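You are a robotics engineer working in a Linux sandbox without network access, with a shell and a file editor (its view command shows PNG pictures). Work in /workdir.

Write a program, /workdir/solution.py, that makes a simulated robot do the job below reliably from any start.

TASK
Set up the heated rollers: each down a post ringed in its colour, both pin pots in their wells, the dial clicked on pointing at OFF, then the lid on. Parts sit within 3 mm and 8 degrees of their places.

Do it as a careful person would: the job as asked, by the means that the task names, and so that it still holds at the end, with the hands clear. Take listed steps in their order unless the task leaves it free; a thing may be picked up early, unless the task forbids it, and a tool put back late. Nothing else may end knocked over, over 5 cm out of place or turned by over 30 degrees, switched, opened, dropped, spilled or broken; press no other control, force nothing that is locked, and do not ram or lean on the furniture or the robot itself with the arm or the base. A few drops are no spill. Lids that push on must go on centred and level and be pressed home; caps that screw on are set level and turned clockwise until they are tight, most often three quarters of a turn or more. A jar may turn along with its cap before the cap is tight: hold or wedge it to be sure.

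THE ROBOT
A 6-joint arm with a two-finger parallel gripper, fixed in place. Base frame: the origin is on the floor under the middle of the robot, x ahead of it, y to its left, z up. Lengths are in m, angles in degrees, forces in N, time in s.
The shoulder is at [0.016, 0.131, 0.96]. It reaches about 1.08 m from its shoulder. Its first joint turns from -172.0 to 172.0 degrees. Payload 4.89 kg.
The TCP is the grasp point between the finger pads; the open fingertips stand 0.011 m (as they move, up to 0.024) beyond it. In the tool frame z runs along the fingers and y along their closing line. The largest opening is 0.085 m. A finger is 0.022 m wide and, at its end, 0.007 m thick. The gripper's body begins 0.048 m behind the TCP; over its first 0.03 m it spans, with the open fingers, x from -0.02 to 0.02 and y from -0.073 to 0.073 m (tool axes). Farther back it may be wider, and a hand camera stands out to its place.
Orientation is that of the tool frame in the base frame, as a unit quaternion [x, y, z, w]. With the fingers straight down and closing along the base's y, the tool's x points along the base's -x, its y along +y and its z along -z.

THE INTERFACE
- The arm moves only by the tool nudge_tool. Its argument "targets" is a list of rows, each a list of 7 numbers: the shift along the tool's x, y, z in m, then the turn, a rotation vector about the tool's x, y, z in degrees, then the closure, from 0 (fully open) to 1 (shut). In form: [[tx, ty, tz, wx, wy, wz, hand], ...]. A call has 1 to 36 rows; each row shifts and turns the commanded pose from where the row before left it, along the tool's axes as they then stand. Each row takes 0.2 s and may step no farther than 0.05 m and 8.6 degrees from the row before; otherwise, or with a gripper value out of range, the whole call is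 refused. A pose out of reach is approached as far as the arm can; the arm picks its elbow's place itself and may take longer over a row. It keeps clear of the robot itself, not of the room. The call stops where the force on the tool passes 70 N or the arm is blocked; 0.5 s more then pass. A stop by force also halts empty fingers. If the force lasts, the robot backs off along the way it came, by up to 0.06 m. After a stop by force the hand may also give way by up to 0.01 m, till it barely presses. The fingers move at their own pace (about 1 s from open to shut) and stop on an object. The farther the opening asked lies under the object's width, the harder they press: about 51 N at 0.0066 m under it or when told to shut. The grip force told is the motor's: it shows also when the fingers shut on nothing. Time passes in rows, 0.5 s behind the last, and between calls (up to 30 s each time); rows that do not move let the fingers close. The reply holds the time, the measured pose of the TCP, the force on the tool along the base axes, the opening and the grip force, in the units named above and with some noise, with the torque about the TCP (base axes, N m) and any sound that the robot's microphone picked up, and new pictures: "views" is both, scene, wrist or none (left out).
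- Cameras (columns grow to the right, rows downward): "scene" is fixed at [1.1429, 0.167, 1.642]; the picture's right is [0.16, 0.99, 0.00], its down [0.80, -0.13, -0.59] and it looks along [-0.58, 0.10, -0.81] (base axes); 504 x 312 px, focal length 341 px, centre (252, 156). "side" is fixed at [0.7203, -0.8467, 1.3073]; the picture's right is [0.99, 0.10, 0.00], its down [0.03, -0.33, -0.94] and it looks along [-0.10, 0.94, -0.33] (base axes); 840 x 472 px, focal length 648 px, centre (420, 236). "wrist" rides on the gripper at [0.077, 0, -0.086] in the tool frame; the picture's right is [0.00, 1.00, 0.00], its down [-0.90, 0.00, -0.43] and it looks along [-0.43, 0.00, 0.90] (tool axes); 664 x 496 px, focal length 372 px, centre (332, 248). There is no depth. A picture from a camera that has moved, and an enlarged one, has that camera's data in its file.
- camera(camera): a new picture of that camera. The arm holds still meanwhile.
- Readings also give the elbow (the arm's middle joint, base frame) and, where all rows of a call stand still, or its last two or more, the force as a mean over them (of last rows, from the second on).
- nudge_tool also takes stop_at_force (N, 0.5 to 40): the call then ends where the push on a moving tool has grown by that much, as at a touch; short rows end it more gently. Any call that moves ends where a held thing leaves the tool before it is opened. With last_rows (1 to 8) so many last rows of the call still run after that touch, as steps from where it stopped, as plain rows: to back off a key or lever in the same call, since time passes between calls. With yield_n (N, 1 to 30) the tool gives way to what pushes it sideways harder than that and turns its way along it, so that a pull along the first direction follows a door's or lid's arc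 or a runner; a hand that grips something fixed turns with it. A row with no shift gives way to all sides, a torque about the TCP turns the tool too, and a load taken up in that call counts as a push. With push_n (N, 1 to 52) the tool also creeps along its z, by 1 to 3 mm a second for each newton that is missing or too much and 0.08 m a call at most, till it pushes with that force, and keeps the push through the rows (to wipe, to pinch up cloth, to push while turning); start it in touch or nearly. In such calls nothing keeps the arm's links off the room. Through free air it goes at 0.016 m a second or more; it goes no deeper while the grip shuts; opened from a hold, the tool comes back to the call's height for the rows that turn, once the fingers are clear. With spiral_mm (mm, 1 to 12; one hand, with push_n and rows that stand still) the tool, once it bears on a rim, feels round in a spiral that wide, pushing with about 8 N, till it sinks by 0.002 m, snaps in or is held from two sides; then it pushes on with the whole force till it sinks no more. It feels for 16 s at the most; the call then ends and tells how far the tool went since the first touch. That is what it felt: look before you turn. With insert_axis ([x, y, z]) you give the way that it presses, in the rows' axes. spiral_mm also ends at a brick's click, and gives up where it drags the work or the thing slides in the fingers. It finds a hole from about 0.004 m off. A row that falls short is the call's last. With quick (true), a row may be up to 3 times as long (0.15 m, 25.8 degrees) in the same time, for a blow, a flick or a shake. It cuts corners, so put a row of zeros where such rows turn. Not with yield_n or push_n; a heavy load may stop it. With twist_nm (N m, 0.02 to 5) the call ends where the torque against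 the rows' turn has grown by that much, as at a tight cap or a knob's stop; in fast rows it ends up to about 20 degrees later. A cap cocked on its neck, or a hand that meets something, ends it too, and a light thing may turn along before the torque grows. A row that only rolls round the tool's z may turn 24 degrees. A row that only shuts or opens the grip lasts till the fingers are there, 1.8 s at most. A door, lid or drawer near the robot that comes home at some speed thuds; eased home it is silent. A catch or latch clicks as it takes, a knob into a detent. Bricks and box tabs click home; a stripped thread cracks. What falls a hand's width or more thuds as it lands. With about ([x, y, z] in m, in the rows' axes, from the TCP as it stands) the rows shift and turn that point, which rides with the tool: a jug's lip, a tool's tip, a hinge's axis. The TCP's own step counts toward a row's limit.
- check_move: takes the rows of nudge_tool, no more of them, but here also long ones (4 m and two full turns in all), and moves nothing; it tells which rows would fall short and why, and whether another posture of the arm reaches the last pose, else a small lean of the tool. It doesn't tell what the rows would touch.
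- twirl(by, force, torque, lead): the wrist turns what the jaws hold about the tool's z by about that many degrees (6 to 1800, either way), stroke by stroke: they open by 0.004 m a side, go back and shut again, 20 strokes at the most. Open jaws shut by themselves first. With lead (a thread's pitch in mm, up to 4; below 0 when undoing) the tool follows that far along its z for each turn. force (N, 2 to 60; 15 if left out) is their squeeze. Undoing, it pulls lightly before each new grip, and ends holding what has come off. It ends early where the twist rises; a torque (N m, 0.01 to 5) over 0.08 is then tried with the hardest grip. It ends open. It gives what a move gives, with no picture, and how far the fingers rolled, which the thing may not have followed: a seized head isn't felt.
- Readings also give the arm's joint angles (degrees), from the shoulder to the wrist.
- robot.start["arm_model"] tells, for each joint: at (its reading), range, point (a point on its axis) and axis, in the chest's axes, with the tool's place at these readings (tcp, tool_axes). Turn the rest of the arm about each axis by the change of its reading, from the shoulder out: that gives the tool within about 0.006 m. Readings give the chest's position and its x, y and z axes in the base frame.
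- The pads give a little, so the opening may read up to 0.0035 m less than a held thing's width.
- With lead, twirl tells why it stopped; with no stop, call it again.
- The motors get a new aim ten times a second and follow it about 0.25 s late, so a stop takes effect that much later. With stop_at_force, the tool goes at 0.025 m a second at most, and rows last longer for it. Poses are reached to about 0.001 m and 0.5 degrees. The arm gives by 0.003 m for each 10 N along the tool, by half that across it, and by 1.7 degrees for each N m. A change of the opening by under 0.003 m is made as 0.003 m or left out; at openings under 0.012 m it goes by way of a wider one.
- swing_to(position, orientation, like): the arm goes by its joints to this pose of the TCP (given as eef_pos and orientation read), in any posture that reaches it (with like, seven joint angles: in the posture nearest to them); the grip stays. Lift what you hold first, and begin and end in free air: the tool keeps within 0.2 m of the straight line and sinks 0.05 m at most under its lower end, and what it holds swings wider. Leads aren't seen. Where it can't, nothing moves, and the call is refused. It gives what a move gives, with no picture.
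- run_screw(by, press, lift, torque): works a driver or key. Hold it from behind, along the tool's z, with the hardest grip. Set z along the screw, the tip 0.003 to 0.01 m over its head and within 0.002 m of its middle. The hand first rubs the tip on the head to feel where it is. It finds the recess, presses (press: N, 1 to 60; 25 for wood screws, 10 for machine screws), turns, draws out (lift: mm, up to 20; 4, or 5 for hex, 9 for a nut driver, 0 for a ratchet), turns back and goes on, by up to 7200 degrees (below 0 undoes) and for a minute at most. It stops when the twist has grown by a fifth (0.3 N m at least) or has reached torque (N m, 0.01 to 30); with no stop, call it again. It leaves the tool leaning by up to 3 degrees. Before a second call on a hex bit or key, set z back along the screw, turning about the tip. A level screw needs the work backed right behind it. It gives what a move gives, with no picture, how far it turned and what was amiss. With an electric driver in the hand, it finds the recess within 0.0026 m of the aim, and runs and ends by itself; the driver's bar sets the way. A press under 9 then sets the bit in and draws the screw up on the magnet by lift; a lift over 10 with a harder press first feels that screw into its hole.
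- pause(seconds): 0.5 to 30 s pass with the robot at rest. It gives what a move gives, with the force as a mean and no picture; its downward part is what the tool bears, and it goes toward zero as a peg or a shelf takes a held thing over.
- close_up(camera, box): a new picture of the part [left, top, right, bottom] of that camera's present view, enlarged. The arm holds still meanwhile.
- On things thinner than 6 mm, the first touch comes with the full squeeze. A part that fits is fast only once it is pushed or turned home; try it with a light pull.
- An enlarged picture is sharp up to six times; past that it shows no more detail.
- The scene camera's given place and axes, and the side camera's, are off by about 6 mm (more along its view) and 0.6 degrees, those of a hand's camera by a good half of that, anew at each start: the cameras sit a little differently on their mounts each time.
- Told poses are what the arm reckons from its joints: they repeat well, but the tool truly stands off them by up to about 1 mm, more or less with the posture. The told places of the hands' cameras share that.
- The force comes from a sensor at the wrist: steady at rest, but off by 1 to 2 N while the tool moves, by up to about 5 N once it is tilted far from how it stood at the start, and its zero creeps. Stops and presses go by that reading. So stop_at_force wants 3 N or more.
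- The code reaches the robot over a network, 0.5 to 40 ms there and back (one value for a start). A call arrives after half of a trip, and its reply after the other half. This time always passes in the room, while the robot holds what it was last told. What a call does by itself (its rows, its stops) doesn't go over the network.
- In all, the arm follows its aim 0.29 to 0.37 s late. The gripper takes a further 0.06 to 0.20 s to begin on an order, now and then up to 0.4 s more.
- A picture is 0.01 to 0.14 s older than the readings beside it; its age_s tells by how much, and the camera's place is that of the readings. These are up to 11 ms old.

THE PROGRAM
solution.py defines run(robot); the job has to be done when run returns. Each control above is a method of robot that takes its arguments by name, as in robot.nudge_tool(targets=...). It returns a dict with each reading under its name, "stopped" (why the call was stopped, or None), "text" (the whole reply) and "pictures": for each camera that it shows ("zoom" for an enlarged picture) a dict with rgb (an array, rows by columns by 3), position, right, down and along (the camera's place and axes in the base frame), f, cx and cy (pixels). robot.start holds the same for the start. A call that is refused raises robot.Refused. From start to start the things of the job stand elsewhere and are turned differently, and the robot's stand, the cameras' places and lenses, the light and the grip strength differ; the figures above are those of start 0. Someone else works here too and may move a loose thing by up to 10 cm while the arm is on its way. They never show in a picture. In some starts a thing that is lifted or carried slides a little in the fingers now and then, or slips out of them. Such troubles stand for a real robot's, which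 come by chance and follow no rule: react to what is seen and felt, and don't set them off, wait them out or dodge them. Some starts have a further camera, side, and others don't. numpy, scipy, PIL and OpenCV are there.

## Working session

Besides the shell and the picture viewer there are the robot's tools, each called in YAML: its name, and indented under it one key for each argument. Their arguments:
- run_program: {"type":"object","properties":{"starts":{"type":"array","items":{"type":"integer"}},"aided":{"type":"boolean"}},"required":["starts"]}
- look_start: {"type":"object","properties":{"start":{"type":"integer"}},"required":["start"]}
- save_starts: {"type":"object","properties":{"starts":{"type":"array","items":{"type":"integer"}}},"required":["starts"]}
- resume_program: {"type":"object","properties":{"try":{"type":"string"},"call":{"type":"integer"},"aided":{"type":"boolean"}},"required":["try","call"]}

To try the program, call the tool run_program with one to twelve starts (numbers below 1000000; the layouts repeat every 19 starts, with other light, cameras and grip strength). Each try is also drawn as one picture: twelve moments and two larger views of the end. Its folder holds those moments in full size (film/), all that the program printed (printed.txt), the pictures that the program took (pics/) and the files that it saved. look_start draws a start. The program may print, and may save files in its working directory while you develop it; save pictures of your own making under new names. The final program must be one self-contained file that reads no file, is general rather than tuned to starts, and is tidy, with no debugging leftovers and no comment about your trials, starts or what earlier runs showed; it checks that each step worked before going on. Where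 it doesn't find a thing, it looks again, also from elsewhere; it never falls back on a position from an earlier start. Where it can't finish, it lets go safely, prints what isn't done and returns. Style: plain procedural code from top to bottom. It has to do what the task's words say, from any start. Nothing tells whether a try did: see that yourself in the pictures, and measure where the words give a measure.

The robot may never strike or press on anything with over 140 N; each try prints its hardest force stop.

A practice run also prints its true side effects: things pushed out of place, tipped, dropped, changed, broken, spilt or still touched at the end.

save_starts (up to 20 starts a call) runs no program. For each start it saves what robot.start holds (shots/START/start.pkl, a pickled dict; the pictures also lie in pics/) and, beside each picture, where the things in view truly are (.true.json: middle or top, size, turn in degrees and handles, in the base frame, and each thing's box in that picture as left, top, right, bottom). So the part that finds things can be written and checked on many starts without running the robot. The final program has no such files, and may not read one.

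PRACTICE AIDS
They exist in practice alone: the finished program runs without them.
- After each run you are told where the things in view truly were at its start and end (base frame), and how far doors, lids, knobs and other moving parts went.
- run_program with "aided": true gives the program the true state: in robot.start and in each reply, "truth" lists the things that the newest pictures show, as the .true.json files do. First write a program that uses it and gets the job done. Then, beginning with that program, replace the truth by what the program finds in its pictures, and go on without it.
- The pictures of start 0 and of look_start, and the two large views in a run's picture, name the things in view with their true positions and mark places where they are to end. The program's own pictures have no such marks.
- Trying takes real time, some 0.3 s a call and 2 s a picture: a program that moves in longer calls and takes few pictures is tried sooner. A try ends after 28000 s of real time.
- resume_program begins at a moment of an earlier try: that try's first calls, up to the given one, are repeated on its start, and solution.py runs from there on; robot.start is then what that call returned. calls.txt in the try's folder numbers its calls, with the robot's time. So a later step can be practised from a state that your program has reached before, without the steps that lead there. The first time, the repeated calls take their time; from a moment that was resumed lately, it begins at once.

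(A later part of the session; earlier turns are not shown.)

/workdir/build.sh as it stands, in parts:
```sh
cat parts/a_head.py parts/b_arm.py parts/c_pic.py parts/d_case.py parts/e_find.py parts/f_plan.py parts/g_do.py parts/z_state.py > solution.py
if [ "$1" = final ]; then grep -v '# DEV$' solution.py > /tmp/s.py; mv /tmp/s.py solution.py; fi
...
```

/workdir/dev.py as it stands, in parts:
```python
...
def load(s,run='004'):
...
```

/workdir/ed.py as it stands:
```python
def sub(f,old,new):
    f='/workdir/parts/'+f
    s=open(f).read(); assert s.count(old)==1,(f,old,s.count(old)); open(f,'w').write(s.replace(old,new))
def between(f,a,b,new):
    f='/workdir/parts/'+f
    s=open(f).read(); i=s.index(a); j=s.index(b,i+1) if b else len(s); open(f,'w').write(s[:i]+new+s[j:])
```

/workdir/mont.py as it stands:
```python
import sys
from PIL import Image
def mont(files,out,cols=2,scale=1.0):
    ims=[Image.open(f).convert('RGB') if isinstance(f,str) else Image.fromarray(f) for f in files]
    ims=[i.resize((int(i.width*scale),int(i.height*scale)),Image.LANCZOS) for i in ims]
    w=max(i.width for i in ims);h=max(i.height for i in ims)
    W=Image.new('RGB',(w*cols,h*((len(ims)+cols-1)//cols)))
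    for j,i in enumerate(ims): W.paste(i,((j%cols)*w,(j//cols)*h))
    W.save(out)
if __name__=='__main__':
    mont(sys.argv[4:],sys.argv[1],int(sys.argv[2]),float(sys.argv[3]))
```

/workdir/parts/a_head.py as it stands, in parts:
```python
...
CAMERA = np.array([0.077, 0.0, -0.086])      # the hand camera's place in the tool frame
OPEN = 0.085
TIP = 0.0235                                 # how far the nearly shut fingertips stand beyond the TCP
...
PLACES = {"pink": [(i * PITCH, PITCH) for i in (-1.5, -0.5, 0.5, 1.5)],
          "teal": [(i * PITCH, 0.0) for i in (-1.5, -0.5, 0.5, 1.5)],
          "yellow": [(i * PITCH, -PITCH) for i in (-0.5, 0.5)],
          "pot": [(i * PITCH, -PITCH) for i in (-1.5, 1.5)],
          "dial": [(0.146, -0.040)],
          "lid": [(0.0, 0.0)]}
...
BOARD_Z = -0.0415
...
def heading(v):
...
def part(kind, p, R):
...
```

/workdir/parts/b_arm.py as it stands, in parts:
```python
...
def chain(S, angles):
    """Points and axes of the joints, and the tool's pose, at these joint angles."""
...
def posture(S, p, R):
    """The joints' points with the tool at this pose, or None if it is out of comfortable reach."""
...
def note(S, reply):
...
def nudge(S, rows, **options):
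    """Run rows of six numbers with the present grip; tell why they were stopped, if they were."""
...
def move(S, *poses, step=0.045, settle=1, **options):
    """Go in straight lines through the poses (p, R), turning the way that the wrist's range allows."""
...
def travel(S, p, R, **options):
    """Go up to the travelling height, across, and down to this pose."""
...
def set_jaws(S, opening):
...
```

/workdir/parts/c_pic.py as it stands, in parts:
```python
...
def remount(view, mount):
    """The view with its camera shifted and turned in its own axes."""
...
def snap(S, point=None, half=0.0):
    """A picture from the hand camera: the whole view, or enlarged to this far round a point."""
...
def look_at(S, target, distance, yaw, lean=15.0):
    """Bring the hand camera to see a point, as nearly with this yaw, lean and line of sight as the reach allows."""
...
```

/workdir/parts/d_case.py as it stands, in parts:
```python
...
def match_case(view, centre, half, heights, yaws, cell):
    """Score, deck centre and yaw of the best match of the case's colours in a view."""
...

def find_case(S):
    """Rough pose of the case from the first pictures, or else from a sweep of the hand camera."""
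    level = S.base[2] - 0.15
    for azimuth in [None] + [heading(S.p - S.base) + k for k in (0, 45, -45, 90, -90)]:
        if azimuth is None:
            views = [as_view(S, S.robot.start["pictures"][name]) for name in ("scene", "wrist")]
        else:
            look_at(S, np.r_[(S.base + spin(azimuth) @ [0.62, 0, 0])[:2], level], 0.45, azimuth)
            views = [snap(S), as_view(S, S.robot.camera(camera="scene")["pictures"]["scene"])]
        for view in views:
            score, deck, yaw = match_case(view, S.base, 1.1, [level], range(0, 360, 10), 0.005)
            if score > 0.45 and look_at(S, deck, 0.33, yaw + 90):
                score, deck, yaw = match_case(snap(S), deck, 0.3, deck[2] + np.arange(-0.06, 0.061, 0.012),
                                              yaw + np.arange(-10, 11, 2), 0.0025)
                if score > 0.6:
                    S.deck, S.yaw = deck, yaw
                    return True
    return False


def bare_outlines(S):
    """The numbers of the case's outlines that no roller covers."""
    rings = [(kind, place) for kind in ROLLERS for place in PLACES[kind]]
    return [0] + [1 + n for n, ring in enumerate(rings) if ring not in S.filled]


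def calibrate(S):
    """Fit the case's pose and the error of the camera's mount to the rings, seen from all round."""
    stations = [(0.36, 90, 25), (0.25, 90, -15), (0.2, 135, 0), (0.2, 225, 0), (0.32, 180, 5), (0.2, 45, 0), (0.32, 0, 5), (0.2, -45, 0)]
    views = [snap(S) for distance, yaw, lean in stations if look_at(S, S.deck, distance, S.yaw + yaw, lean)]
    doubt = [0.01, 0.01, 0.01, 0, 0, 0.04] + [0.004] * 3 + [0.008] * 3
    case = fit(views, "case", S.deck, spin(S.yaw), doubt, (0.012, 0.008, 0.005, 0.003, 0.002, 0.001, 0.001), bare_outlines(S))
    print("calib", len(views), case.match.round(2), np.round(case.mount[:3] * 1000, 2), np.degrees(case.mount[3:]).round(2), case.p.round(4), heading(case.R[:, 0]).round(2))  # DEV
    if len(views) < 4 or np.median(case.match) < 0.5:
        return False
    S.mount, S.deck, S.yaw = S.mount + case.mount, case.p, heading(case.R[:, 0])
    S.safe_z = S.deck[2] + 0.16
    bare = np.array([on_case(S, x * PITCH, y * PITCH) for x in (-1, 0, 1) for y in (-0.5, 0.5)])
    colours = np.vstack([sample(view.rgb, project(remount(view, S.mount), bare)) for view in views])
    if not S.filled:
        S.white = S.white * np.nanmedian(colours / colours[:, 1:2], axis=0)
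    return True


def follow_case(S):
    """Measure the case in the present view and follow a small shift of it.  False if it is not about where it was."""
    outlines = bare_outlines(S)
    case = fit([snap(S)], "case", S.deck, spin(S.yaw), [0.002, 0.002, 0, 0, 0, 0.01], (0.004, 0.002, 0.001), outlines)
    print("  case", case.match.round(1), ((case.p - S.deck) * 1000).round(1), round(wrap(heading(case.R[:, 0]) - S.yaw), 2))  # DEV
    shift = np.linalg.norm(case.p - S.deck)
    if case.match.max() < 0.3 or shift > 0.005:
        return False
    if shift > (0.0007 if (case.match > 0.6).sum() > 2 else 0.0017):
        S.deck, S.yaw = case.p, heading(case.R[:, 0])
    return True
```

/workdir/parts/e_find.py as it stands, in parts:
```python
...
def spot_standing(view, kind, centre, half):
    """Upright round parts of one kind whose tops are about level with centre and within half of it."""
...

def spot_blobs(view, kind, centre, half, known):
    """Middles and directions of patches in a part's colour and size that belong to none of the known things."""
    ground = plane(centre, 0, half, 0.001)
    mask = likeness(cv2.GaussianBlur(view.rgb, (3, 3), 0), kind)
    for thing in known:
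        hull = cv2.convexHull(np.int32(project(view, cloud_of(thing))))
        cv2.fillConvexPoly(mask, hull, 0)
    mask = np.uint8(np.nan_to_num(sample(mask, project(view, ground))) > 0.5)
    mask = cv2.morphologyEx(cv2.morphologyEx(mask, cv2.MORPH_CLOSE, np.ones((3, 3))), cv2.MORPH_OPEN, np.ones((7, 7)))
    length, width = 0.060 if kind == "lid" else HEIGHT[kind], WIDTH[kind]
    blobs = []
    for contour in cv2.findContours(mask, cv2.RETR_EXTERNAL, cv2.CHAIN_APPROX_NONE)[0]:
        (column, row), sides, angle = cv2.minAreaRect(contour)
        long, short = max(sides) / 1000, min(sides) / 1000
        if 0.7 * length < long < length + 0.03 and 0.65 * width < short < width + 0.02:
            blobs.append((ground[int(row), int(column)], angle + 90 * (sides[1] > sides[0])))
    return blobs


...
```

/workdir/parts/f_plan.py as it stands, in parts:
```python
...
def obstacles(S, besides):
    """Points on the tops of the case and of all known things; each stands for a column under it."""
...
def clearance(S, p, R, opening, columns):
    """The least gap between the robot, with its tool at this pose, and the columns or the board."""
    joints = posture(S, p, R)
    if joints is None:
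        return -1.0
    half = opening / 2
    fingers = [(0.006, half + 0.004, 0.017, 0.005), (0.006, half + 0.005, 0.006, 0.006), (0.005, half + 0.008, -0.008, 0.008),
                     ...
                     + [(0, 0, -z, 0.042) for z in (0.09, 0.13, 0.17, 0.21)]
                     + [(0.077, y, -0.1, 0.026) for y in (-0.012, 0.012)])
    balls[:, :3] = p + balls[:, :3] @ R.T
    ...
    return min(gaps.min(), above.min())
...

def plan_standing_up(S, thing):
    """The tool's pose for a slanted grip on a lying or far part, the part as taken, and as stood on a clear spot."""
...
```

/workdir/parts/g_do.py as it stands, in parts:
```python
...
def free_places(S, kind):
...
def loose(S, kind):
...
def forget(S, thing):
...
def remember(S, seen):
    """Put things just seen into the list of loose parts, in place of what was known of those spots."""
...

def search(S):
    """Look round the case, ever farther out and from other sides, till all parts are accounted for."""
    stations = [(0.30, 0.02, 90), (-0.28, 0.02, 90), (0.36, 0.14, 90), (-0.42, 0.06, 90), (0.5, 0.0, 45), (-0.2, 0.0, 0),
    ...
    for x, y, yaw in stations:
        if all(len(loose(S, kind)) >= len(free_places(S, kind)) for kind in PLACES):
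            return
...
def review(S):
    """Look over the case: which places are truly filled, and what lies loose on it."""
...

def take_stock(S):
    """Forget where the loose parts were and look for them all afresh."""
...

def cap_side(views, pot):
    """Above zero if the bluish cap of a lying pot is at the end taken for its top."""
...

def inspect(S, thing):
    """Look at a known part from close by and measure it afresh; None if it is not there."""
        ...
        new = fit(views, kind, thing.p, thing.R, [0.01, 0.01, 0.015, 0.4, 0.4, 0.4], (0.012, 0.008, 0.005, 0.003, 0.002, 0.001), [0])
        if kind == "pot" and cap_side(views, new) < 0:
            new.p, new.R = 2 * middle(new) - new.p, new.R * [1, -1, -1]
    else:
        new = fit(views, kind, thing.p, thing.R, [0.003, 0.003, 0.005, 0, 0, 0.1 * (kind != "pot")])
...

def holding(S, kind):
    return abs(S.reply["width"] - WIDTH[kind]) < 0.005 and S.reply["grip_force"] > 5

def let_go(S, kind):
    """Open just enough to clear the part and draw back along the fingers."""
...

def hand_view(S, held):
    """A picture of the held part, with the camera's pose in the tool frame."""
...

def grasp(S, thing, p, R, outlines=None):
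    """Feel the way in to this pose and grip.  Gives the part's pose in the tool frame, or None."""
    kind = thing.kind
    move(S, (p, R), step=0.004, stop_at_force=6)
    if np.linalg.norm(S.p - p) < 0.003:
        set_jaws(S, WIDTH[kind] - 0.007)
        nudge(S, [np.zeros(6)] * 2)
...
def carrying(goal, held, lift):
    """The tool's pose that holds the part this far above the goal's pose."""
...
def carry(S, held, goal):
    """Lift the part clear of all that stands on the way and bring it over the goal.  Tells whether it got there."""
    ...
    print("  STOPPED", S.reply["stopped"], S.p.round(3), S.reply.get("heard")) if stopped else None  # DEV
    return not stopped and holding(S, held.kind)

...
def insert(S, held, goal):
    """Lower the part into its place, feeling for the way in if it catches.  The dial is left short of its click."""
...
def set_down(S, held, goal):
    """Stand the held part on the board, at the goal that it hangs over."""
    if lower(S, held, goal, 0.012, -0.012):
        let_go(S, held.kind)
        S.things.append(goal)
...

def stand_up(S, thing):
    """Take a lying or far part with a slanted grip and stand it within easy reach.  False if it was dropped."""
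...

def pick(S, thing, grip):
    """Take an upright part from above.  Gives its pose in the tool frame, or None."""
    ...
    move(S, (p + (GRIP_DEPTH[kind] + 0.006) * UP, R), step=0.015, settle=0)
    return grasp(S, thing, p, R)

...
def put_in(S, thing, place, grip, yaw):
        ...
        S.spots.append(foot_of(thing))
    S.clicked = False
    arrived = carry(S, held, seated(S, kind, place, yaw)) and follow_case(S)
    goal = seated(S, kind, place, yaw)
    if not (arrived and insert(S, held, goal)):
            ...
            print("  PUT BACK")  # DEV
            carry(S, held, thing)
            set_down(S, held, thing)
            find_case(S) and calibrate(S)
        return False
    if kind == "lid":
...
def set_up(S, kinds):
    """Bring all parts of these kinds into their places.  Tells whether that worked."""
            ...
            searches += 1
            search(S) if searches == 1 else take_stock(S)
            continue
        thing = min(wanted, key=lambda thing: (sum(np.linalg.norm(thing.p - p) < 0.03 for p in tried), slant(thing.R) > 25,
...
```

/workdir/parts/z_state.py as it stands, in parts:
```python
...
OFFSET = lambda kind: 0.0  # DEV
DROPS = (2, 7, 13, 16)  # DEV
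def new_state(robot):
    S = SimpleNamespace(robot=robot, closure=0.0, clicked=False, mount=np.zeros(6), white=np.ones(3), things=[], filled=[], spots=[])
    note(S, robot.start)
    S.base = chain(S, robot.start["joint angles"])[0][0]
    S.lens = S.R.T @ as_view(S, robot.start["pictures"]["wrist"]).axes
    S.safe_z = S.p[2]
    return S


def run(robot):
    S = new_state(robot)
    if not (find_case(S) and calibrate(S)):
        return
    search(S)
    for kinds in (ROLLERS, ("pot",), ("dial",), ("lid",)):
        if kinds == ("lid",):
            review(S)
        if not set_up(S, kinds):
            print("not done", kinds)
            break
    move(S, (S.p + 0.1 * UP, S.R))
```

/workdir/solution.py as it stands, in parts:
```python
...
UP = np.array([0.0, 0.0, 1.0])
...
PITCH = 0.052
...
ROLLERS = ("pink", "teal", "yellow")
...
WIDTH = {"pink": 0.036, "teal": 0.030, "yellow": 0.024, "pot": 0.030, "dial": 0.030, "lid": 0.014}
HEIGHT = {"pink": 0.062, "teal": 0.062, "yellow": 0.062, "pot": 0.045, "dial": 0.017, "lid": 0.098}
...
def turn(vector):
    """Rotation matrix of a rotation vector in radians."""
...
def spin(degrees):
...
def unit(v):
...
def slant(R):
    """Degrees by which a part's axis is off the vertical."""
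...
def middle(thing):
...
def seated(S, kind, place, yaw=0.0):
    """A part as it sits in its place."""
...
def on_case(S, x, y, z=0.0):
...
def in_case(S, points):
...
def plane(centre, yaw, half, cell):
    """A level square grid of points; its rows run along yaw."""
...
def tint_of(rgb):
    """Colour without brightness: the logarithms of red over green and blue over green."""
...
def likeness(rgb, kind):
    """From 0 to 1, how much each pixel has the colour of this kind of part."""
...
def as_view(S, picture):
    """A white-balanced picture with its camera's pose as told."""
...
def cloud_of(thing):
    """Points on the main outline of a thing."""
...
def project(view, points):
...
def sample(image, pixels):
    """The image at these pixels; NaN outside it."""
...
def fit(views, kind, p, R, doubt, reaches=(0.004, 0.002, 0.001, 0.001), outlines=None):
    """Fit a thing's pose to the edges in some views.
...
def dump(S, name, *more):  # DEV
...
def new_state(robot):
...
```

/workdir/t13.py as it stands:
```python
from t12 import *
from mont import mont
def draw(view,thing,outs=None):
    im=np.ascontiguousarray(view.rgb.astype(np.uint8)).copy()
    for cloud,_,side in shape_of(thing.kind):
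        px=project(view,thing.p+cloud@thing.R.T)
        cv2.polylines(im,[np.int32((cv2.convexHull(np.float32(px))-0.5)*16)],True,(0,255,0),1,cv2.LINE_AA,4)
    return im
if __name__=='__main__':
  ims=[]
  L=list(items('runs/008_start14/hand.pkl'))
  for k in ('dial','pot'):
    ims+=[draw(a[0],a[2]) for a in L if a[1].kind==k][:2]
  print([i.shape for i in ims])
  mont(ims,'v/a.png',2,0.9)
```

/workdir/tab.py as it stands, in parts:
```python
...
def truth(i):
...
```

```bash
cd /workdir && cp -r parts parts_v011 && cp solution.py old_sol.py && cat > /tmp/e.py <<'EOF'
import sys; sys.path.insert(0,'/workdir')
from ed import *
between('e_find.py','def spot_blobs',None,'''def spot_oblongs(view, paint, size, centre, half, known):
    """Middles and directions of sharp-edged oblongs in this paint and size that belong to none of the known things."""
    mask = likeness(cv2.GaussianBlur(view.rgb, (3, 3), 0), paint)
    for thing in known:
        cv2.fillConvexPoly(mask, cv2.convexHull(np.int32(project(view, cloud_of(thing)))), 0)
    length, width = (round(side / 0.002) for side in size)
    guesses = []
    for yaw in range(0, 180, 10):
        ground = plane(centre, yaw, half + 0.03, 0.002)
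        pixels = project(view, ground)
        lab, rim = sample(view.lab, pixels), 0.0
        for axis, extent, kernel in ((0, width, (length, 1)), (1, length, (1, width))):
            step = np.nan_to_num(np.linalg.norm(np.roll(lab, 1, axis) - np.roll(lab, -1, axis), axis=2))
            edge = cv2.dilate(cv2.blur(np.minimum(step / 12, 1), kernel), np.ones((3, 3)))
            rim = rim + (np.roll(edge, extent // 2 + 1, axis) + np.roll(edge, -(extent // 2) - 1, axis)) / 4
        score = (rim * cv2.blur(np.nan_to_num(sample(mask, pixels)), (length - 2, width - 2)))[15:-15, 15:-15]
        for row, column in np.argwhere((score > 0.45) & (score == cv2.dilate(score, np.ones((9, 9))))):
            guesses.append((score[row, column], ground[row + 15, column + 15], yaw))
    oblongs = []
    for _, p, yaw in sorted(guesses, key=lambda guess: -guess[0]):
        if all(np.linalg.norm(p - other) > 0.02 for other, _ in oblongs):
            oblongs.append((p, yaw))
    return oblongs[:6]


def cap_side(view, pot):
    """How much bluer a lying pot is at the end taken for its top than at the other: its cap is bluish."""
    axis, sight = pot.R[:, 2], view.at - pot.p
    side = unit(sight - axis * (axis @ sight)) * WIDTH["pot"] / 2
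    band = np.linspace(0.002, 0.007, 12)[:, None]
    cap, foot = (sample(view.rgb, project(view, pot.p + side - axis * depth)) for depth in (band, HEIGHT["pot"] - band))
    return np.nan_to_num(np.median(tint_of(cap)[:, 1] - tint_of(foot)[:, 1]))


def fit_lying(view, kind, p, yaw):
    """The best fit of a round part on its side, level or with one end raised; None if it is poor."""
    fits = []
    for tip in (0.0, 0.45, -0.45):
        R = spin(yaw) @ turn([0, np.pi / 2 + tip, 0])
        top = p + unit(view.at - p) * abs(tip) * 0.025 + R[:, 2] * HEIGHT[kind] / 2
        fits.append(fit([view], kind, top, R, [0.006, 0.006, 0.008, 0.2, 0.2, 0.2], (0.008, 0.004, 0.002, 0.001), [0]))
    thing = max(fits, key=lambda thing: thing.match[0])
    if kind == "pot" and cap_side(view, thing) < 0:
        thing.p, thing.R = 2 * middle(thing) - thing.p, thing.R * [1, -1, -1]
    thing.cap = cap_side(view, thing)  # DEV
    return thing if thing.match[0] > 0.6 and (kind != "pot" or cap_side(view, thing) > 0.03) else None


def spot(S, view, floor, half):
    """All the parts that a view shows standing or lying about level with the point floor, within half of it."""
    things = [thing for kind in ROLLERS + ("pot", "dial") for thing in spot_standing(view, kind, floor + HEIGHT[kind] * UP, half)]
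    for p, yaw in spot_oblongs(view, "lid", (0.060, WIDTH["lid"]), floor + (HEIGHT["lid"] - 0.008) * UP, half, []):
        thing = fit([view], "lid", p + 0.008 * UP, spin(yaw), [0.006, 0.006, 0.004, 0, 0, 0.1], (0.007, 0.004, 0.002, 0.001), [0])
        things += [thing] * int(thing.match[0] > 0.6)
    known = things + [seated(S, *place) for place in S.filled]
    for kind in ROLLERS + ("pot",):
        level = floor + (WIDTH[kind] / 2 - 0.004) * UP
        for p, yaw in spot_oblongs(view, "dial" if kind == "pot" else kind, (HEIGHT[kind], WIDTH[kind]), level, half, known):
            things.append(fit_lying(view, kind, p, yaw))
    return [thing for thing in things if thing]


''')
between('g_do.py','def cap_side','def inspect','')
sub('g_do.py','''        if kind == "pot" and cap_side(views, new) < 0:
            new.p, new.R = 2 * middle(new) - new.p, new.R * [1, -1, -1]
''','')
EOF
python3 /tmp/e.py && bash build.sh && cat > t21.py <<'EOF'
import builtins,os,re
from dev import *
import old_sol
from PIL import Image
from multiprocessing import Pool
print=builtins.print
def state(s):
    S=new_state(SimpleNamespace(start=pickle.load(open(f'shots/{s%19}/start.pkl','rb'))))
    c=[t for t in truth(s%19) if t['name']=='roller case'][0]['centre']
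    S.yaw=-45; S.deck=np.r_[c[:2],.809]-spin(-45)@[.03,0,0]
    return S
def view_of(S,f):
    d=json.load(open(f[:-4]+'.json')); d['rgb']=np.array(Image.open(f).convert('RGB')); return as_view(S,d)
def pics(d):
    s=int(d.split('start')[1]); S=state(s)
    F=sorted(glob.glob(d+'/pics/*_wrist.png'),key=lambda f:int(os.path.basename(f).split('_')[0]))
    bare=np.array([on_case(S,x*PITCH,y*PITCH) for x in (-1,0,1) for y in (-.5,.5)])
    c=np.vstack([sample(v.rgb,project(v,bare)) for v in [view_of(S,f) for f in F[2:8]]]); S.white=np.nanmedian(c/c[:,1:2],0)
    F=[f for f in F[9:] if json.load(open(f[:-4]+'.json'))['position'][2]>1.0 and json.load(open(f[:-4]+'.json'))['along'][2]<-.9]
    return S,F
def job(d):
    S,F=pics(d); out=[]
    for f in F[::max(1,len(F)//N)]:
        v=view_of(S,f); floor=v.at+v.axes[:,2]*(.7675-v.at[2])/v.axes[2,2]
        for name,mod in MODS:
            S.things=[]; t0=time.time()
            remember(S,mod.spot(S,v,floor,.28))
            out+=[(name,t.kind,middle(t),slant(t.R),t.match[0],os.path.basename(f),getattr(t,'cap',0)) for t in S.things if t.kind=='lid' or slant(t.R)>25]
    return d,out
MODS=(('old',old_sol),('new',solution)); N=22
if __name__=='__main__':
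    D=sorted(glob.glob('runs/011*'))+[f'runs/008_start{s}' for s in (7,8,10,12,14,15,17,18)]
    with Pool(2) as p: R=p.map(job,D,1)
    pickle.dump(R,open('/tmp/det.pkl','wb'))
EOF
cat > t22.py <<'EOF'
from t21 import *
for d,out in pickle.load(open('/tmp/det.pkl','rb')):
    S=state(int(d.split('start')[1])); C=[]
    for o in out:
        for c in C:
            if c[0][1]==o[1] and np.linalg.norm((c[0][2]-o[2])[:2])<.025: c.append(o); break
        else: C.append([o])
    print(d[5:],' | '.join(f"{c[0][1]} {in_case(S,c[0][2])[0]:.2f},{in_case(S,c[0][2])[1]:.2f} {sum(o[0]=='old' for o in c)}/{sum(o[0]=='new' for o in c)}"+(f" {c[0][5][:3]}" if len(c)<3 else '') for c in sorted(C,key=lambda c:c[0][1])))
EOF
time python3 t21.py && python3 t22.py
```

```text
multiprocessing.pool.RemoteTraceback: 
"""
Traceback (most recent call last):
  File "/workdir/t21.py", line 22, in job
    S,F=pics(d); out=[]
        ~~~~^^^
  File "/workdir/t21.py", line 15, in pics
    s=int(d.split('start')[1]); S=state(s)
                                  ~~~~~^^^
  File "/workdir/t21.py", line 9, in state
    c=[t for t in truth(s%19) if t['name']=='roller case'][0]['centre']
      ~~~~~~~~~~~~~~~~~~~~~~~~~~~~~~~~~~~~~~~~~~~~~~~~~~~~^^^
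IndexError: list index out of range
"""

The above exception was the direct cause of the following exception:

Traceback (most recent call last):
  File "/workdir/t21.py", line 33, in <module>
    with Pool(2) as p: R=p.map(job,D,1)
                         ~~~~~^^^^^^^^^
IndexError: list index out of range

real	3m58.096s
user	6m49.089s
sys	0m11.358s
```

```bash
cd /workdir && grep -h -A1 calib runs/008_start7/*.txt runs/011_start1/log.txt | cut -c1-250 | head -5; python3 - <<'EOF'
from tab import truth
for s in range(19):
    T=truth(s); 
    if not any(t['name']=='roller case' for t in T): print(s,[t['name'] for t in T])
EOF
cat cases.json | head -c 400
```

```text
calib 8 [0.72 0.93 0.93 0.93 0.93 0.89 0.93 0.92 0.89 0.87 0.88] [-0.89  0.3   1.43] [ 0.08  0.04 -0.39] [0.5541 0.3974 0.8094] -44.78
  search 0.3 0.02 ['pink', 'pink', 'teal', 'teal', 'yellow', 'pot', 'dial', 'pink']
--
calib 8 [0.81 0.93 0.92 0.92 0.93 0.92 0.94 0.92 0.92 0.87 0.87] [-3.51 -1.26 -0.66] [0.22 0.23 0.25] [0.553  0.5387 0.81  ] -45.01
  search 0.3 0.02 ['pink', 'pink', 'pink', 'teal', 'teal', 'yellow', 'dial']
1 ['heat dial', 'large roller', 'large roller', 'large roller', 'large roller', 'medium roller', 'medium roller', 'medium roller', 'medium roller', 'pin pot', 'pin pot', 'roller lid', 'small roller', 'small roller']
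3 ['heat dial', 'large roller', 'large roller', 'large roller', 'large roller', 'medium roller', 'medium roller', 'medium roller', 'medium roller', 'pin pot', 'pin pot', 'roller lid', 'small roller', 'small roller']
7 ['heat dial', 'large roller', 'large roller', 'large roller', 'large roller', 'medium roller', 'medium roller', 'medium roller', 'medium roller', 'pin pot', 'pin pot', 'roller lid', 'small roller', 'small roller']
9 ['heat dial', 'large roller', 'large roller', 'large roller', 'large roller', 'medium roller', 'medium roller', 'medium roller', 'medium roller', 'nail polish cap', 'nail polish cap', 'pin pot', 'pin pot', 'roller lid', 'small roller', 'small roller']
10 ['craft board', 'heat dial', 'large roller', 'large roller', 'large roller', 'large roller', 'medium roller', 'medium roller', 'medium roller', 'medium roller', 'nail polish cap', 'pin pot', 'pin pot', 'roller lid', 'small roller', 'small roller']
11 ['heat dial', 'large roller', 'large roller', 'large roller', 'large roller', 'medium roller', 'medium roller', 'medium roller', 'medium roller', 'pin pot', 'pin pot', 'roller lid', 'small roller', 'small roller']
14 ['heat dial', 'large roller', 'large roller', 'large roller', 'large roller', 'medium roller', 'medium roller', 'medium roller', 'medium roller', 'pin pot', 'pin pot', 'roller lid', 'small roller', 'small roller']
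{"0": [0.61, 0.341], "1": [0.575, 0.518], "2": [0.433, 0.377], "3": [0.575, 0.447], "4": [0.504, 0.377], "5": [0.468, 0.341], "6": [0.539, 0.341], "7": [0.575, 0.377], "8": [0.504, 0.377], "9": [0.468, 0.341], "10": [0.468, 0.341], "11": [0.645, 0.377], "12": [0.645, 0.447], "13": [0.539, 0.412], "14": [0.68, 0.412], "15": [0.539, 0.412], "16": [0.575, 0.377], "17": [0.539, 0.27], "18": [0.468, 0.
```

```bash
cd /workdir && sed -i "s|    c=\[t for t in truth(s%19) if t\['name'\]=='roller case'\]\[0\]\['centre'\]|    c=json.load(open('cases.json'))[str(s%19)]|" t21.py && export OMP_NUM_THREADS=1 OPENBLAS_NUM_THREADS=1 && time python3 t21.py && python3 t22.py
```

```text
011_start1 lid -0.39,-0.00 7/8 | pot 0.11,0.33 1/0 245 | teal 0.33,0.11 1/0 245 | yellow -0.27,-0.05 11/11
011_start11 pot -0.15,-0.06 0/3
011_start2 lid -0.41,-0.01 2/2 | pink 0.39,0.16 4/4 | pot 0.42,0.16 0/1 336 | pot -0.02,-0.14 1/0 444 | teal -0.08,0.11 0/1 279 | teal -0.19,0.09 0/1 279
011_start3 lid -0.44,0.00 1/2 | pot -0.34,0.27 1/0 041 | pot 0.25,-0.08 1/0 763 | teal 0.26,0.14 5/5 | teal 0.33,0.00 1/1 562
011_start5 lid -0.39,-0.00 3/2 | pink -0.18,0.03 12/12 | pink 0.30,0.03 1/0 089 | teal 0.22,0.17 2/2 | teal 0.34,0.13 0/1 361 | teal 0.28,0.03 2/2 | yellow 0.53,0.18 1/0 280
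011_start6 lid -0.39,-0.01 3/2 | pink 0.36,0.17 2/2
008_start7 lid -0.38,-0.01 4/4 | pink 0.36,0.19 4/4 | teal 0.31,0.12 0/1 222
008_start8 lid -0.39,-0.00 2/2 | teal 0.25,0.07 0/1 023 | teal 0.28,0.16 2/2
008_start10 lid -0.39,-0.00 1/1 028 | teal 0.33,0.17 1/1 026
008_start12 teal 0.22,0.17 6/6 | teal 0.30,0.12 0/1 041 | teal -0.25,0.01 1/0 072
008_start14 lid -0.38,-0.00 5/5 | pink 0.40,0.16 7/5
008_start15 lid -0.38,-0.01 3/3 | pink 0.25,0.00 0/1 045 | pot 0.21,-0.20 1/0 350 | teal -0.15,0.14 9/9
008_start17 teal -0.21,0.14 13/13
008_start18 lid -0.38,-0.01 4/4 | pink 0.30,0.04 1/0 046 | pink 0.26,-0.03 1/0 046 | pot -0.22,-0.13 1/0 058 | teal 0.23,0.09 1/0 023 | teal 0.29,0.16 6/6
real	6m23.018s
user	11m33.176s
sys	0m19.909s
```

```bash
cd /workdir && cat > t23.py <<'EOF'
from t21 import *
from t13 import draw
S,F=pics('runs/011_start3'); target=np.array([.677,.235,.785]); ims=[];n=0
for f in F:
    k=int(os.path.basename(f)[:3])
    if k<560: continue
    v=view_of(S,f); px=project(v,target)
    if (px>60).all() and (px<[600,300]).all():
        floor=np.r_[target[:2],.7675]
        T=[t for t in spot(S,v,floor,.08) if t.kind=='pot']
        G=spot_oblongs(v,'dial',(.045,.03),floor+.011*UP,.08,[])
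        print(k,[(middle(t).round(3),round(slant(t.R)),t.match.round(2),round(float(getattr(t,'cap',0)),3)) for t in T],len(G))
        ims.append(np.uint8(np.clip(v.rgb,0,255))[int(px[1])-60:int(px[1])+60,int(px[0])-60:int(px[0])+60])
        if len(ims)==12: break
mont(ims,'v/a.png',6,2)
EOF
python3 t23.py
```

```text
584 [] 1
617 [] 0
633 [(array([0.676, 0.233, 0.781]), 90, array([0.62]), 0.065)] 1
641 [(array([0.674, 0.234, 0.781]), 90, array([0.95]), 0.059)] 2
658 [(array([0.676, 0.235, 0.786]), 93, array([0.81]), 0.06)] 1
674 [(array([0.676, 0.236, 0.791]), 81, array([0.89]), 0.059)] 2
691 [(array([0.676, 0.235, 0.788]), 92, array([0.89]), 0.057)] 2
710 [(array([0.676, 0.234, 0.783]), 99, array([0.78]), 0.067)] 1
725 [(array([0.674, 0.234, 0.781]), 90, array([0.91]), 0.062)] 2
741 [(array([0.676, 0.235, 0.787]), 91, array([0.94]), 0.057)] 2
760 [] 1
772 [(array([0.676, 0.235, 0.786]), 89, array([0.98]), 0.064)] 2
```

View /workdir/v/a.png

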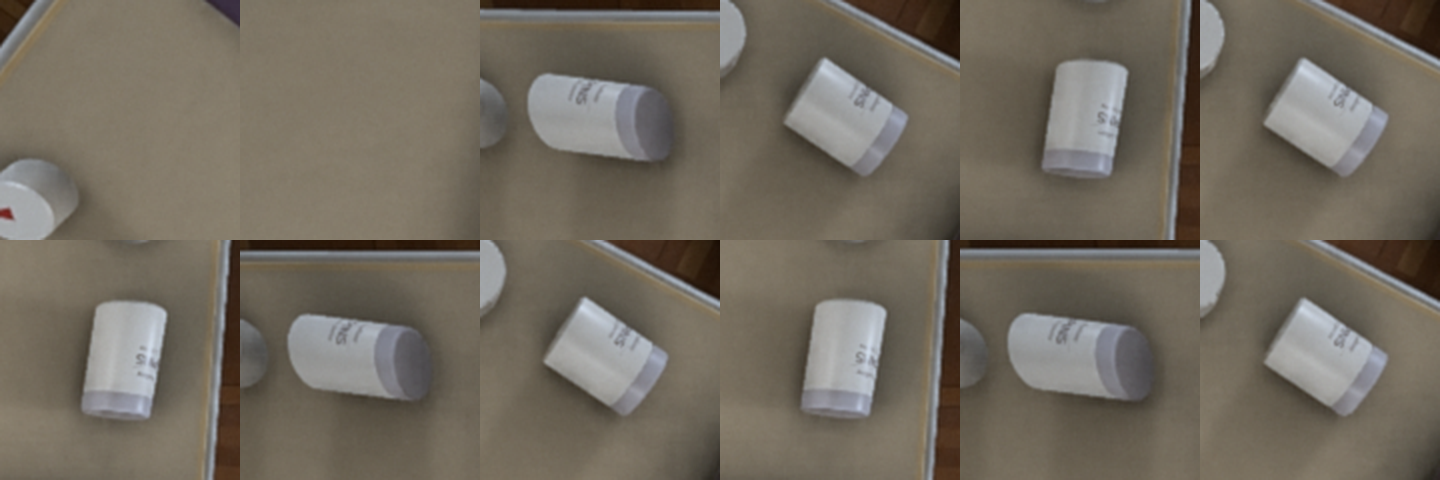

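```bash
cd /workdir && cat > /tmp/e.py <<'EOF'
import sys; sys.path.insert(0,'/workdir')
from ed import *
sub('f_plan.py','''                     + [(0.077, y, -0.1, 0.026) for y in (-0.012, 0.012)])''','''                     + [(x, y, -z, r) for x, r in ((0.077, 0.026), (-0.043, 0.019)) for y in (-0.012, 0.012)
                        for z in (0.086 + 0.014 * (x > 0), 0.12, 0.15)])''')
between('f_plan.py','def plan_standing_up',None,'''def other_grips(thing):
    """Slanted, shallow and endwise grips on a round part: the tool's pose, the span, and the part as taken."""
    kind, height, lying = thing.kind, HEIGHT[thing.kind], slant(thing.R) > 25
    if lying:
        ways = [(0, angle, along, 0.005, False) for angle in range(15, 121, 5) for along in (0.008, height / 2 - 0.012)]
        ways += [(roll, 90, 0.0, 0.010, True) for roll in (0, -20, 20)]
    else:
        ways = [(roll, angle, 0.008, 0.012, False) for roll in range(0, 360, 30) for angle in range(15, 56, 5)]
        ways += [(roll, 0, height / 2, 0.012, False) for roll in range(0, 180, 10)]
    for end in (1, -1) if lying and kind in ROLLERS else (1,):
        axis = end * thing.R[:, 2]
        for roll, angle, along, beyond, endwise in ways:
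            side = turn(axis * np.radians(roll)) @ (unit(UP - axis[2] * axis) if lying else thing.R[:, 0])
            taken = part(kind, middle(thing) + axis * height / 2, np.column_stack([side, np.cross(axis, side), axis]))
            z = -np.cos(np.radians(angle)) * axis - np.sin(np.radians(angle)) * side
            for y in np.outer([1, -1], axis if endwise else taken.R[:, 1]):
                p = middle(thing) + axis * along + z * (beyond - TIP)
                yield p, np.column_stack([np.cross(y, z), y, z]), height if endwise else WIDTH[kind], taken


def resting_poses(S, kind, columns, upright):
    """Poses for a part on clear spots of the board, upright or lying, each with its merit."""
    room = [(np.linalg.norm((columns - foot)[:, :2], axis=1).min(), abs(in_case(S, foot)[1]), foot) for foot in S.spots]
    spots = [(-0.02 * off if upright else 0.2 * (min(free, 0.1) - off), foot) for free, off, foot in room
             if free > (0.035 if upright else 0.055)]
    for merit, foot in sorted(spots, key=lambda spot: -spot[0])[:5]:
        for yaw in range(0, 360, 30):
            if upright:
                yield merit, part(kind, foot + HEIGHT[kind] * UP, spin(yaw))
            else:
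                R = spin(yaw) @ [[0, 0, 1], [0, -1, 0], [1, 0, 0]]
                top = foot + WIDTH[kind] / 2 * UP + R[:, 2] * HEIGHT[kind] / 2
                yield merit + 0.02 * R[:, 2] @ unit(S.base - foot), part(kind, top, R)


def plan_rescue(S, thing):
    """How to take a lying, far or hemmed-in part and stand it on a clear spot, or else lay it on one."""
    columns, grips = obstacles(S, thing), []
    for p, R, span, taken in other_grips(thing):
        lean, upright = np.degrees(np.arccos(min(-R[2, 2], 1))), R[:, 2] @ taken.R[:, 2] < -0.4
        bulk = in_case(S, [p - 0.1 * R[:, 2], p + R @ CAMERA])
        astray = np.clip(abs(bulk[:, 1]) - abs(in_case(S, middle(thing))[1]), 0, None).sum()
        for play, least, cost in ((0.014, 0.001, 0.0), (0.007, -0.002, 0.08)) if lean < 56 else ():
            gap = clearance(S, p, R, span + play, columns)
            if gap > least:
                merit = min(gap, 0.012) - 0.2 * astray - 1e-4 * abs(lean - 30 * upright) - cost - 0.04 * (not upright)
                grips.append(SimpleNamespace(merit=merit, p=p, R=R, span=span, play=play, taken=taken, upright=upright))
                break
    best, plan = -np.inf, None
    for number, grip in enumerate(sorted(grips, key=lambda grip: -grip.merit)[:60]):
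        if plan and (number >= 8 or grip.upright != plan.upright):
            break
        for merit, goal in resting_poses(S, thing.kind, columns, grip.upright):
            carried = goal.R @ grip.taken.R.T
            p, R = goal.p + carried @ (grip.p - grip.taken.p), carried @ grip.R
            gap = clearance(S, p, R, grip.span + 0.02, columns)
            astray = np.clip(in_case(S, [p - 0.24 * R[:, 2], p + R @ CAMERA])[:, 1] - 0.05, 0, None).sum()
            total = grip.merit + merit + min(gap, 0.02) - 0.2 * astray
            if gap > 0.003 and total > best and posture(S, p + 0.15 * UP, R) is not None:
                best, plan, grip.goal = total, grip, goal
    return plan


''')
between('g_do.py','def holding','def hand_view','''def holding(S):
    return abs(S.reply["width"] - S.span) < 0.005 and S.reply["grip_force"] > 5


def let_go(S):
    """Open just enough to clear the part and draw back along the fingers."""
    set_jaws(S, S.span + 0.008)
    nudge(S, [np.zeros(6)])
    move(S, (S.p - 0.045 * S.R[:, 2], S.R), step=0.015, settle=0)


''')
s=open('/workdir/parts/g_do.py').read()
for a,b in (('holding(S, kind)','holding(S)'),('holding(S, held.kind)','holding(S)'),('let_go(S, kind)','let_go(S)'),('let_go(S, held.kind)','let_go(S)')): s=s.replace(a,b)
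open('/workdir/parts/g_do.py','w').write(s)
sub('g_do.py','def grasp(S, thing, p, R, outlines=None):','def grasp(S, thing, p, R, span, outlines=None):')
sub('g_do.py','''    kind = thing.kind
    move(S, (p, R), step=0.004, stop_at_force=6)''','''    kind, S.span = thing.kind, span
    move(S, (p, R), step=0.004, stop_at_force=6)''')
sub('g_do.py','set_jaws(S, WIDTH[kind] - 0.007)','set_jaws(S, span - 0.007)')
sub('g_do.py','return grasp(S, thing, p, R)','return grasp(S, thing, p, R, WIDTH[kind])')
sub('g_do.py','"""Stand the held part on the board, at the goal that it hangs over."""','"""Put the held part down at the goal that it hangs over."""')
between('g_do.py','def stand_up','def pick','''def rescue(S, thing):
    """Bring a lying, far or hemmed-in part to a clear spot within easy reach.  False if it was dropped."""
    plan = plan_rescue(S, thing)
    if plan is None:
        print("  no plan"); dump(S, "noplan", thing)  # DEV
        return True
    print("  rescue", plan.upright, plan.span, plan.play, (plan.R[:, 2] @ spin(S.yaw)).round(2), (plan.R[:, 0] @ spin(S.yaw)).round(2), in_case(S, plan.goal.p).round(3))  # DEV
    set_jaws(S, plan.span + plan.play)
    if travel(S, plan.p - 0.055 * plan.R[:, 2], plan.R):
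        return True
    still = fit([snap(S, middle(thing), 0.055)], thing.kind, thing.p, thing.R, [0.001] * 3 + [0.02] * 3, (0.002, 0.001), [0])
    print("  still", still.match.round(2))  # DEV
    held = grasp(S, plan.taken, plan.p, plan.R, plan.span, [0]) if still.match[0] > 0.4 else None
    if held is None:
        return True
    forget(S, thing)
    if not move(S, (S.p + 0.03 * UP, S.R), step=0.01, settle=0):
        travel(S, *carrying(plan.goal, held, 0.03), step=0.03)
    return set_down(S, held, plan.goal)


''')
sub('g_do.py','stand_up(S, thing)','rescue(S, thing)')
sub('z_state.py','closure=0.0,','closure=0.0, span=0.0,')
EOF
python3 /tmp/e.py && bash build.sh && cat > t20.py <<'EOF'
import builtins
from dev import *
import old_sol
print=builtins.print
def show(S,plan):
    if plan is None: return print('  none')
    print('  ',plan.upright,plan.span,plan.play,round(plan.merit,4),(plan.R[:,2]@spin(S.yaw)).round(2),(plan.R[:,0]@spin(S.yaw)).round(2),in_case(S,middle(plan.goal)).round(3),(plan.goal.R[:,2]@spin(S.yaw)).round(2))
if __name__=='__main__':
  for s in (1,2,11):
    f=sorted(glob.glob(f'runs/011_start{s}/noplan*.pkl'))[0]
    S,thing=pickle.load(open(f,'rb')); t0=time.time()
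    S.things=[t for t in S.things if t is thing or t.kind!='pot' or slant(t.R)<25]
    plan=plan_rescue(S,thing); print(f,thing.kind,round(time.time()-t0,1)); show(S,plan)
    if plan and not plan.upright:
        forget(S,thing); S.things.append(plan.goal); show(S,plan_rescue(S,plan.goal))
EOF
python3 t20.py
```

```text
runs/011_start1/noplan_574.pkl yellow 2.8
   False 0.062 0.014 -0.0289 [-0. -0. -1.] [-0.99  0.11  0.  ] [ 0.3    0.029 -0.028] [-0.27 -0.96  0.  ]
   True 0.024 0.014 -0.0003 [ 0.11  0.41 -0.91] [-0.24 -0.87 -0.42] [ 0.252  0.095 -0.01 ] [0. 0. 1.]
runs/011_start2/noplan_701.pkl teal 2.4
   True 0.03 0.007 -0.0835 [ 0.  0. -1.] [ 0.9  -0.44  0.  ] [ 0.305 -0.004 -0.01 ] [0. 0. 1.]
runs/011_start11/noplan_667.pkl pot 1.6
   False 0.03 0.014 -0.0356 [ 0.09  0.03 -1.  ] [0.95 0.29 0.1 ] [ 0.389 -0.022 -0.026] [-0.71 -0.7   0.  ]
   True 0.03 0.014 -0.0144 [ 0.3   0.3  -0.91] [-0.65 -0.64 -0.42] [ 0.236 -0.005 -0.018] [0. 0. 1.]
```

```bash
cd /workdir && cat > t24.py <<'EOF'
from t21 import *
for d in ('runs/011_start3','runs/011_start11','runs/011_start6','runs/011_start5'):
    S,F=pics(d); out=[]
    for f in F:
        v=view_of(S,f); c=v.at+v.axes@unit(np.array([0,-.19,1.]))*.32
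        if np.linalg.norm(c-on_case(S,.03,0))<.035 :
            sc,deck,yaw=match_case(v,S.deck+[.05,-.04,0],.3,[S.deck[2]],S.yaw+np.arange(-12,13,2),.0025)
            out.append(f"{os.path.basename(f)[:3]} {sc:.2f} {(in_case(S,deck)[:2]*1000).round().astype(int)} {yaw+45:.0f}")
    print(d,' | '.join(out))
EOF
python3 t24.py
```

```text
runs/011_start3 127 0.85 [-1  0] 0 | 131 0.84 [-1  0] 0 | 287 0.57 [-1  0] 0 | 290 0.57 [-1  0] 0 | 369 0.55 [-1  0] 0 | 373 0.55 [-1  0] 0 | 524 0.67 [-1  0] 0 | 529 0.67 [-1  0] 0 | 633 0.66 [-1  0] 0 | 635 0.66 [-1  0] 0 | 710 0.66 [-1  0] 0 | 715 0.66 [-1  0] 0 | 760 0.66 [-1  0] 0 | 763 0.65 [-1  0] 0 | 885 0.64 [-1  0] 0 | 890 0.62 [-1  0] 0
runs/011_start11 087 0.84 [-1  0] 0 | 091 0.82 [1 0] 0 | 221 0.74 [-1  0] 0 | 224 0.72 [1 2] 0 | 375 0.68 [-1  0] 0 | 377 0.67 [1 2] 0 | 512 0.67 [-1  0] 0 | 514 0.66 [1 0] 0
runs/011_start6 079 0.84 [-4 -3] 0 | 082 0.82 [-4  5] 0 | 208 0.69 [-4  0] 0 | 210 0.69 [-4  7] 0 | 381 0.65 [-6  0] 0 | 383 0.65 [-4  7] 0 | 471 0.66 [-6  0] 0 | 475 0.65 [-4  7] 0 | 553 0.66 [-4  0] 0 | 555 0.66 [-4  7] 0 | 596 0.66 [-6  0] 0 | 599 0.65 [-4  7] 0
runs/011_start5 089 0.80 [-4  2] 0 | 092 0.80 [1 2] 0 | 192 0.75 [-4  2] 0 | 194 0.76 [1 2] 0 | 219 0.75 [-4  2] 0 | 222 0.76 [1 2] 0 | 361 0.68 [-4  2] 0 | 364 0.67 [1 2] 0 | 413 0.68 [-4  2] 0 | 416 0.67 [-1  2] 0 | 440 0.68 [-4  2] 0 | 443 0.67 [-1  2] 0
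```

```bash
cd /workdir && cat > /tmp/e.py <<'EOF'
import sys; sys.path.insert(0,'/workdir')
from ed import *
between('d_case.py','def find_case','def bare_outlines','''def overviews(S, level):
    """Views to look for the case in: those of the start, or of where it last stood, and then a sweep of the room."""
    if S.deck is None:
        yield from (as_view(S, S.robot.start["pictures"][name]) for name in ("scene", "wrist"))
    elif look_at(S, S.deck, 0.36, S.yaw + 90):
        yield snap(S)
    for azimuth in heading(S.p - S.base) + np.array([0, 45, -45, 90, -90]):
        look_at(S, np.r_[(S.base + spin(azimuth) @ [0.62, 0, 0])[:2], level], 0.45, azimuth)
        yield snap(S)
        yield as_view(S, S.robot.camera(camera="scene")["pictures"]["scene"])


def find_case(S):
    """Find the case roughly, look at it from above, and then measure it.  Tells whether that worked."""
    first = S.deck is None
    level = S.base[2] - 0.15 if first else S.deck[2]
    for view in overviews(S, level):
        score, deck, yaw = match_case(view, S.base, 1.1, [level], range(0, 360, 10), 0.005)
        if score > 0.4 and look_at(S, deck, 0.33, yaw + 90):
            heights = level + np.arange(-0.06, 0.061, 0.012) if first else [level]
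            score, deck, yaw = match_case(snap(S), deck, 0.3, heights, yaw + np.arange(-10, 11, 2), 0.0025)
            if score > (0.6 if first else 0.45) and calibrate(S, deck, yaw):
                return True
    return False


''')
between('d_case.py','def calibrate','def follow_case','''def calibrate(S, deck, yaw):
    """Fit the case's pose to views from all round; the first time also the camera's mount and its colour cast."""
    first = S.deck is None
    stations = [(0.36, 90, 25), (0.25, 90, -15), (0.2, 135, 0), (0.2, 225, 0), (0.32, 180, 5), (0.2, 45, 0), (0.32, 0, 5), (0.2, -45, 0)]
    views = [snap(S) for distance, side, lean in stations if look_at(S, deck, distance + 0.07 * (not first), yaw + side, lean)]
    doubt = [0.01, 0.01, 0.01, 0, 0, 0.04] + [0.004] * 3 + [0.008] * 3 if first else [0.01, 0.01, 0, 0, 0, 0.04]
    case = fit(views, "case", deck, spin(yaw), doubt, (0.012, 0.008, 0.005, 0.003, 0.002, 0.001, 0.001), bare_outlines(S))
    print("calib", len(views), case.match.round(2), np.round(case.mount[:3] * 1000, 2), np.degrees(case.mount[3:]).round(2), case.p.round(4), heading(case.R[:, 0]).round(2))  # DEV
    if len(views) < 4 or (np.median(case.match) < 0.7 if first else case.match.max() < 0.4):
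        return False
    S.deck, S.yaw, S.safe_z = case.p, heading(case.R[:, 0]), case.p[2] + 0.16
    if first:
        S.mount = case.mount
        bare = np.array([on_case(S, x * PITCH, y * PITCH) for x in (-1, 0, 1) for y in (-0.5, 0.5)])
        colours = np.vstack([sample(view.rgb, project(remount(view, S.mount), bare)) for view in views])
        S.white = np.nanmedian(colours / colours[:, 1:2], axis=0)
    return True


''')
sub('g_do.py','''def search(S):
    """Look round the case, ever farther out and from other sides, till all parts are accounted for."""''','''def search(S, thorough=False):
    """Look round the case, ever farther out and from other sides; unless thorough, only till all parts are accounted for."""''')
sub('g_do.py','''        if all(len(loose(S, kind)) >= len(free_places(S, kind)) for kind in PLACES):''','''        if not thorough and all(len(loose(S, kind)) >= len(free_places(S, kind)) for kind in PLACES):''')
between('g_do.py','def take_stock','def inspect','''def take_stock(S, thorough=False):
    """Forget where the loose parts were and look for them all afresh."""
    S.things = []
    clear_hand(S)
    review(S)
    search(S, thorough)


''')
sub('g_do.py','def hand_view','''def clear_hand(S):
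    """Put down by touch whatever is still held, rise to the travelling height and open."""
    if holding(S):
        move(S, (np.r_[S.p[:2], S.deck[2] + BOARD_Z], S.R), step=0.004, stop_at_force=8)
        let_go(S)
    move(S, (np.r_[S.p[:2], max(S.p[2], S.safe_z)], S.R))
    set_jaws(S, OPEN)


def hand_view''')
sub('g_do.py','''            carry(S, held, thing)
            set_down(S, held, thing)
            find_case(S) and calibrate(S)
''','''            if carry(S, held, thing):
                set_down(S, held, thing)
            clear_hand(S)
            find_case(S)
''')
sub('g_do.py','''            search(S) if searches == 1 else take_stock(S)
''','''            if searches == 1:
                search(S)
            else:
                take_stock(S, thorough=True)
''')
sub('g_do.py','''    S.clicked = False
    arrived =''','''    S.clicked = False
    if len(S.filled) in SHIFT and len(S.filled) != getattr(S, "shifted", -1): S.shifted = len(S.filled); S.deck = S.deck + [0.05, -0.03, 0]; S.yaw += 9; print("  FAKE SHIFT")  # DEV
    arrived =''')
sub('z_state.py','DROPS = (2, 7, 13, 16)  # DEV','DROPS = ()  # DEV\nSHIFT = ()  # DEV')
between('z_state.py','def new_state',None,'''def new_state(robot):
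    S = SimpleNamespace(robot=robot, closure=0.0, span=0.0, clicked=False, mount=np.zeros(6), white=np.ones(3),
                        deck=None, yaw=0.0, things=[], filled=[], spots=[])
    note(S, robot.start)
    S.base = chain(S, robot.start["joint angles"])[0][0]
    S.lens = S.R.T @ as_view(S, robot.start["pictures"]["wrist"]).axes
    S.safe_z = S.p[2]
    return S


def work(S):
    """Rollers, pots and dial; the lid goes on only once a fresh look shows them all in their places."""
    if not find_case(S):
        print("The roller case was not found.")
        return
    search(S)
    for _ in range(3):
        if not all([set_up(S, kinds) for kinds in (ROLLERS, ("pot",), ("dial",))]):
            return
        review(S)
        if not any(free_places(S, kind) for kind in PLACES if kind != "lid"):
            set_up(S, ("lid",))
            return


def run(robot):
    S = new_state(robot)
    try:
        work(S)
    except robot.Refused as refusal:
        print("A call was refused:", refusal)
    clear_hand(S)
    missing = [f"{len(free_places(S, kind))} x {kind}" for kind in PLACES if free_places(S, kind)]
    print("Not in place: " + ", ".join(missing) if missing else "The heated rollers are set up.")
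    __import__("builtins").print(missing, round(S.reply["time"]))  # DEV
''')
EOF
python3 /tmp/e.py && bash build.sh; grep -h calib runs/0{07,08,10,11}*/*.txt | awk '{print $2, $3,$4,$5,$6,$7,$8}' | sort | uniq | head -30 | tr '\n' ';'
```

```text
8 [0.53] [-0.17 0.85 -0.03] [ 0.1;8 [0.63 0.89 0.89 0.88 0.87 0.75;8 [0.72 0.93 0.93 0.93 0.93 0.89;8 [0.73 0.94 0.93 0.93 0.92 0.9;8 [0.73 0.95 0.93 0.93 0.93 0.91;8 [0.74 0.93 0.93 0.93 0.94 0.9;8 [0.76 0.92 0.92 0.92 0.93 0.91;8 [0.77 0.91 0.92 0.92 0.93 0.91;8 [0.77 0.92 0.92 0.92 0.92 0.91;8 [0.77 0.93 0.94 0.93 0.92 0.92;8 [0.77 0.94 0.93 0.92 0.93 0.91;8 [0.78 0.92 0.92 0.93 0.93 0.91;8 [0.78 0.92 0.93 0.92 0.93 0.92;8 [0.78 0.93 0.93 0.93 0.92 0.92;8 [0.79 0.92 0.93 0.92 0.92 0.91;8 [0.79 0.93 0.92 0.92 0.88 0.91;8 [0.8 0.91 0.92 0.92 0.92 0.91;8 [0.8 0.92 0.93 0.92 0.93 0.91;8 [0.81 0.91 0.93 0.92 0.92 0.91;8 [0.81 0.93 0.92 0.92 0.93 0.92;8 [0.82 0.93 0.93 0.92 0.93 0.91;8 [0.82 0.94 0.94 0.93 0.92 0.92;8 [0.82 0.94 0.94 0.93 0.94 0.91;8 [0.83 0.93 0.92 0.91 0.9 0.9;8 [0.83 0.93 0.92 0.93 0.92 0.9;8 [0.83 0.94 0.93 0.93 0.93 0.92;8 [0.84 0.93 0.92 0.92 0.91 0.91;
```

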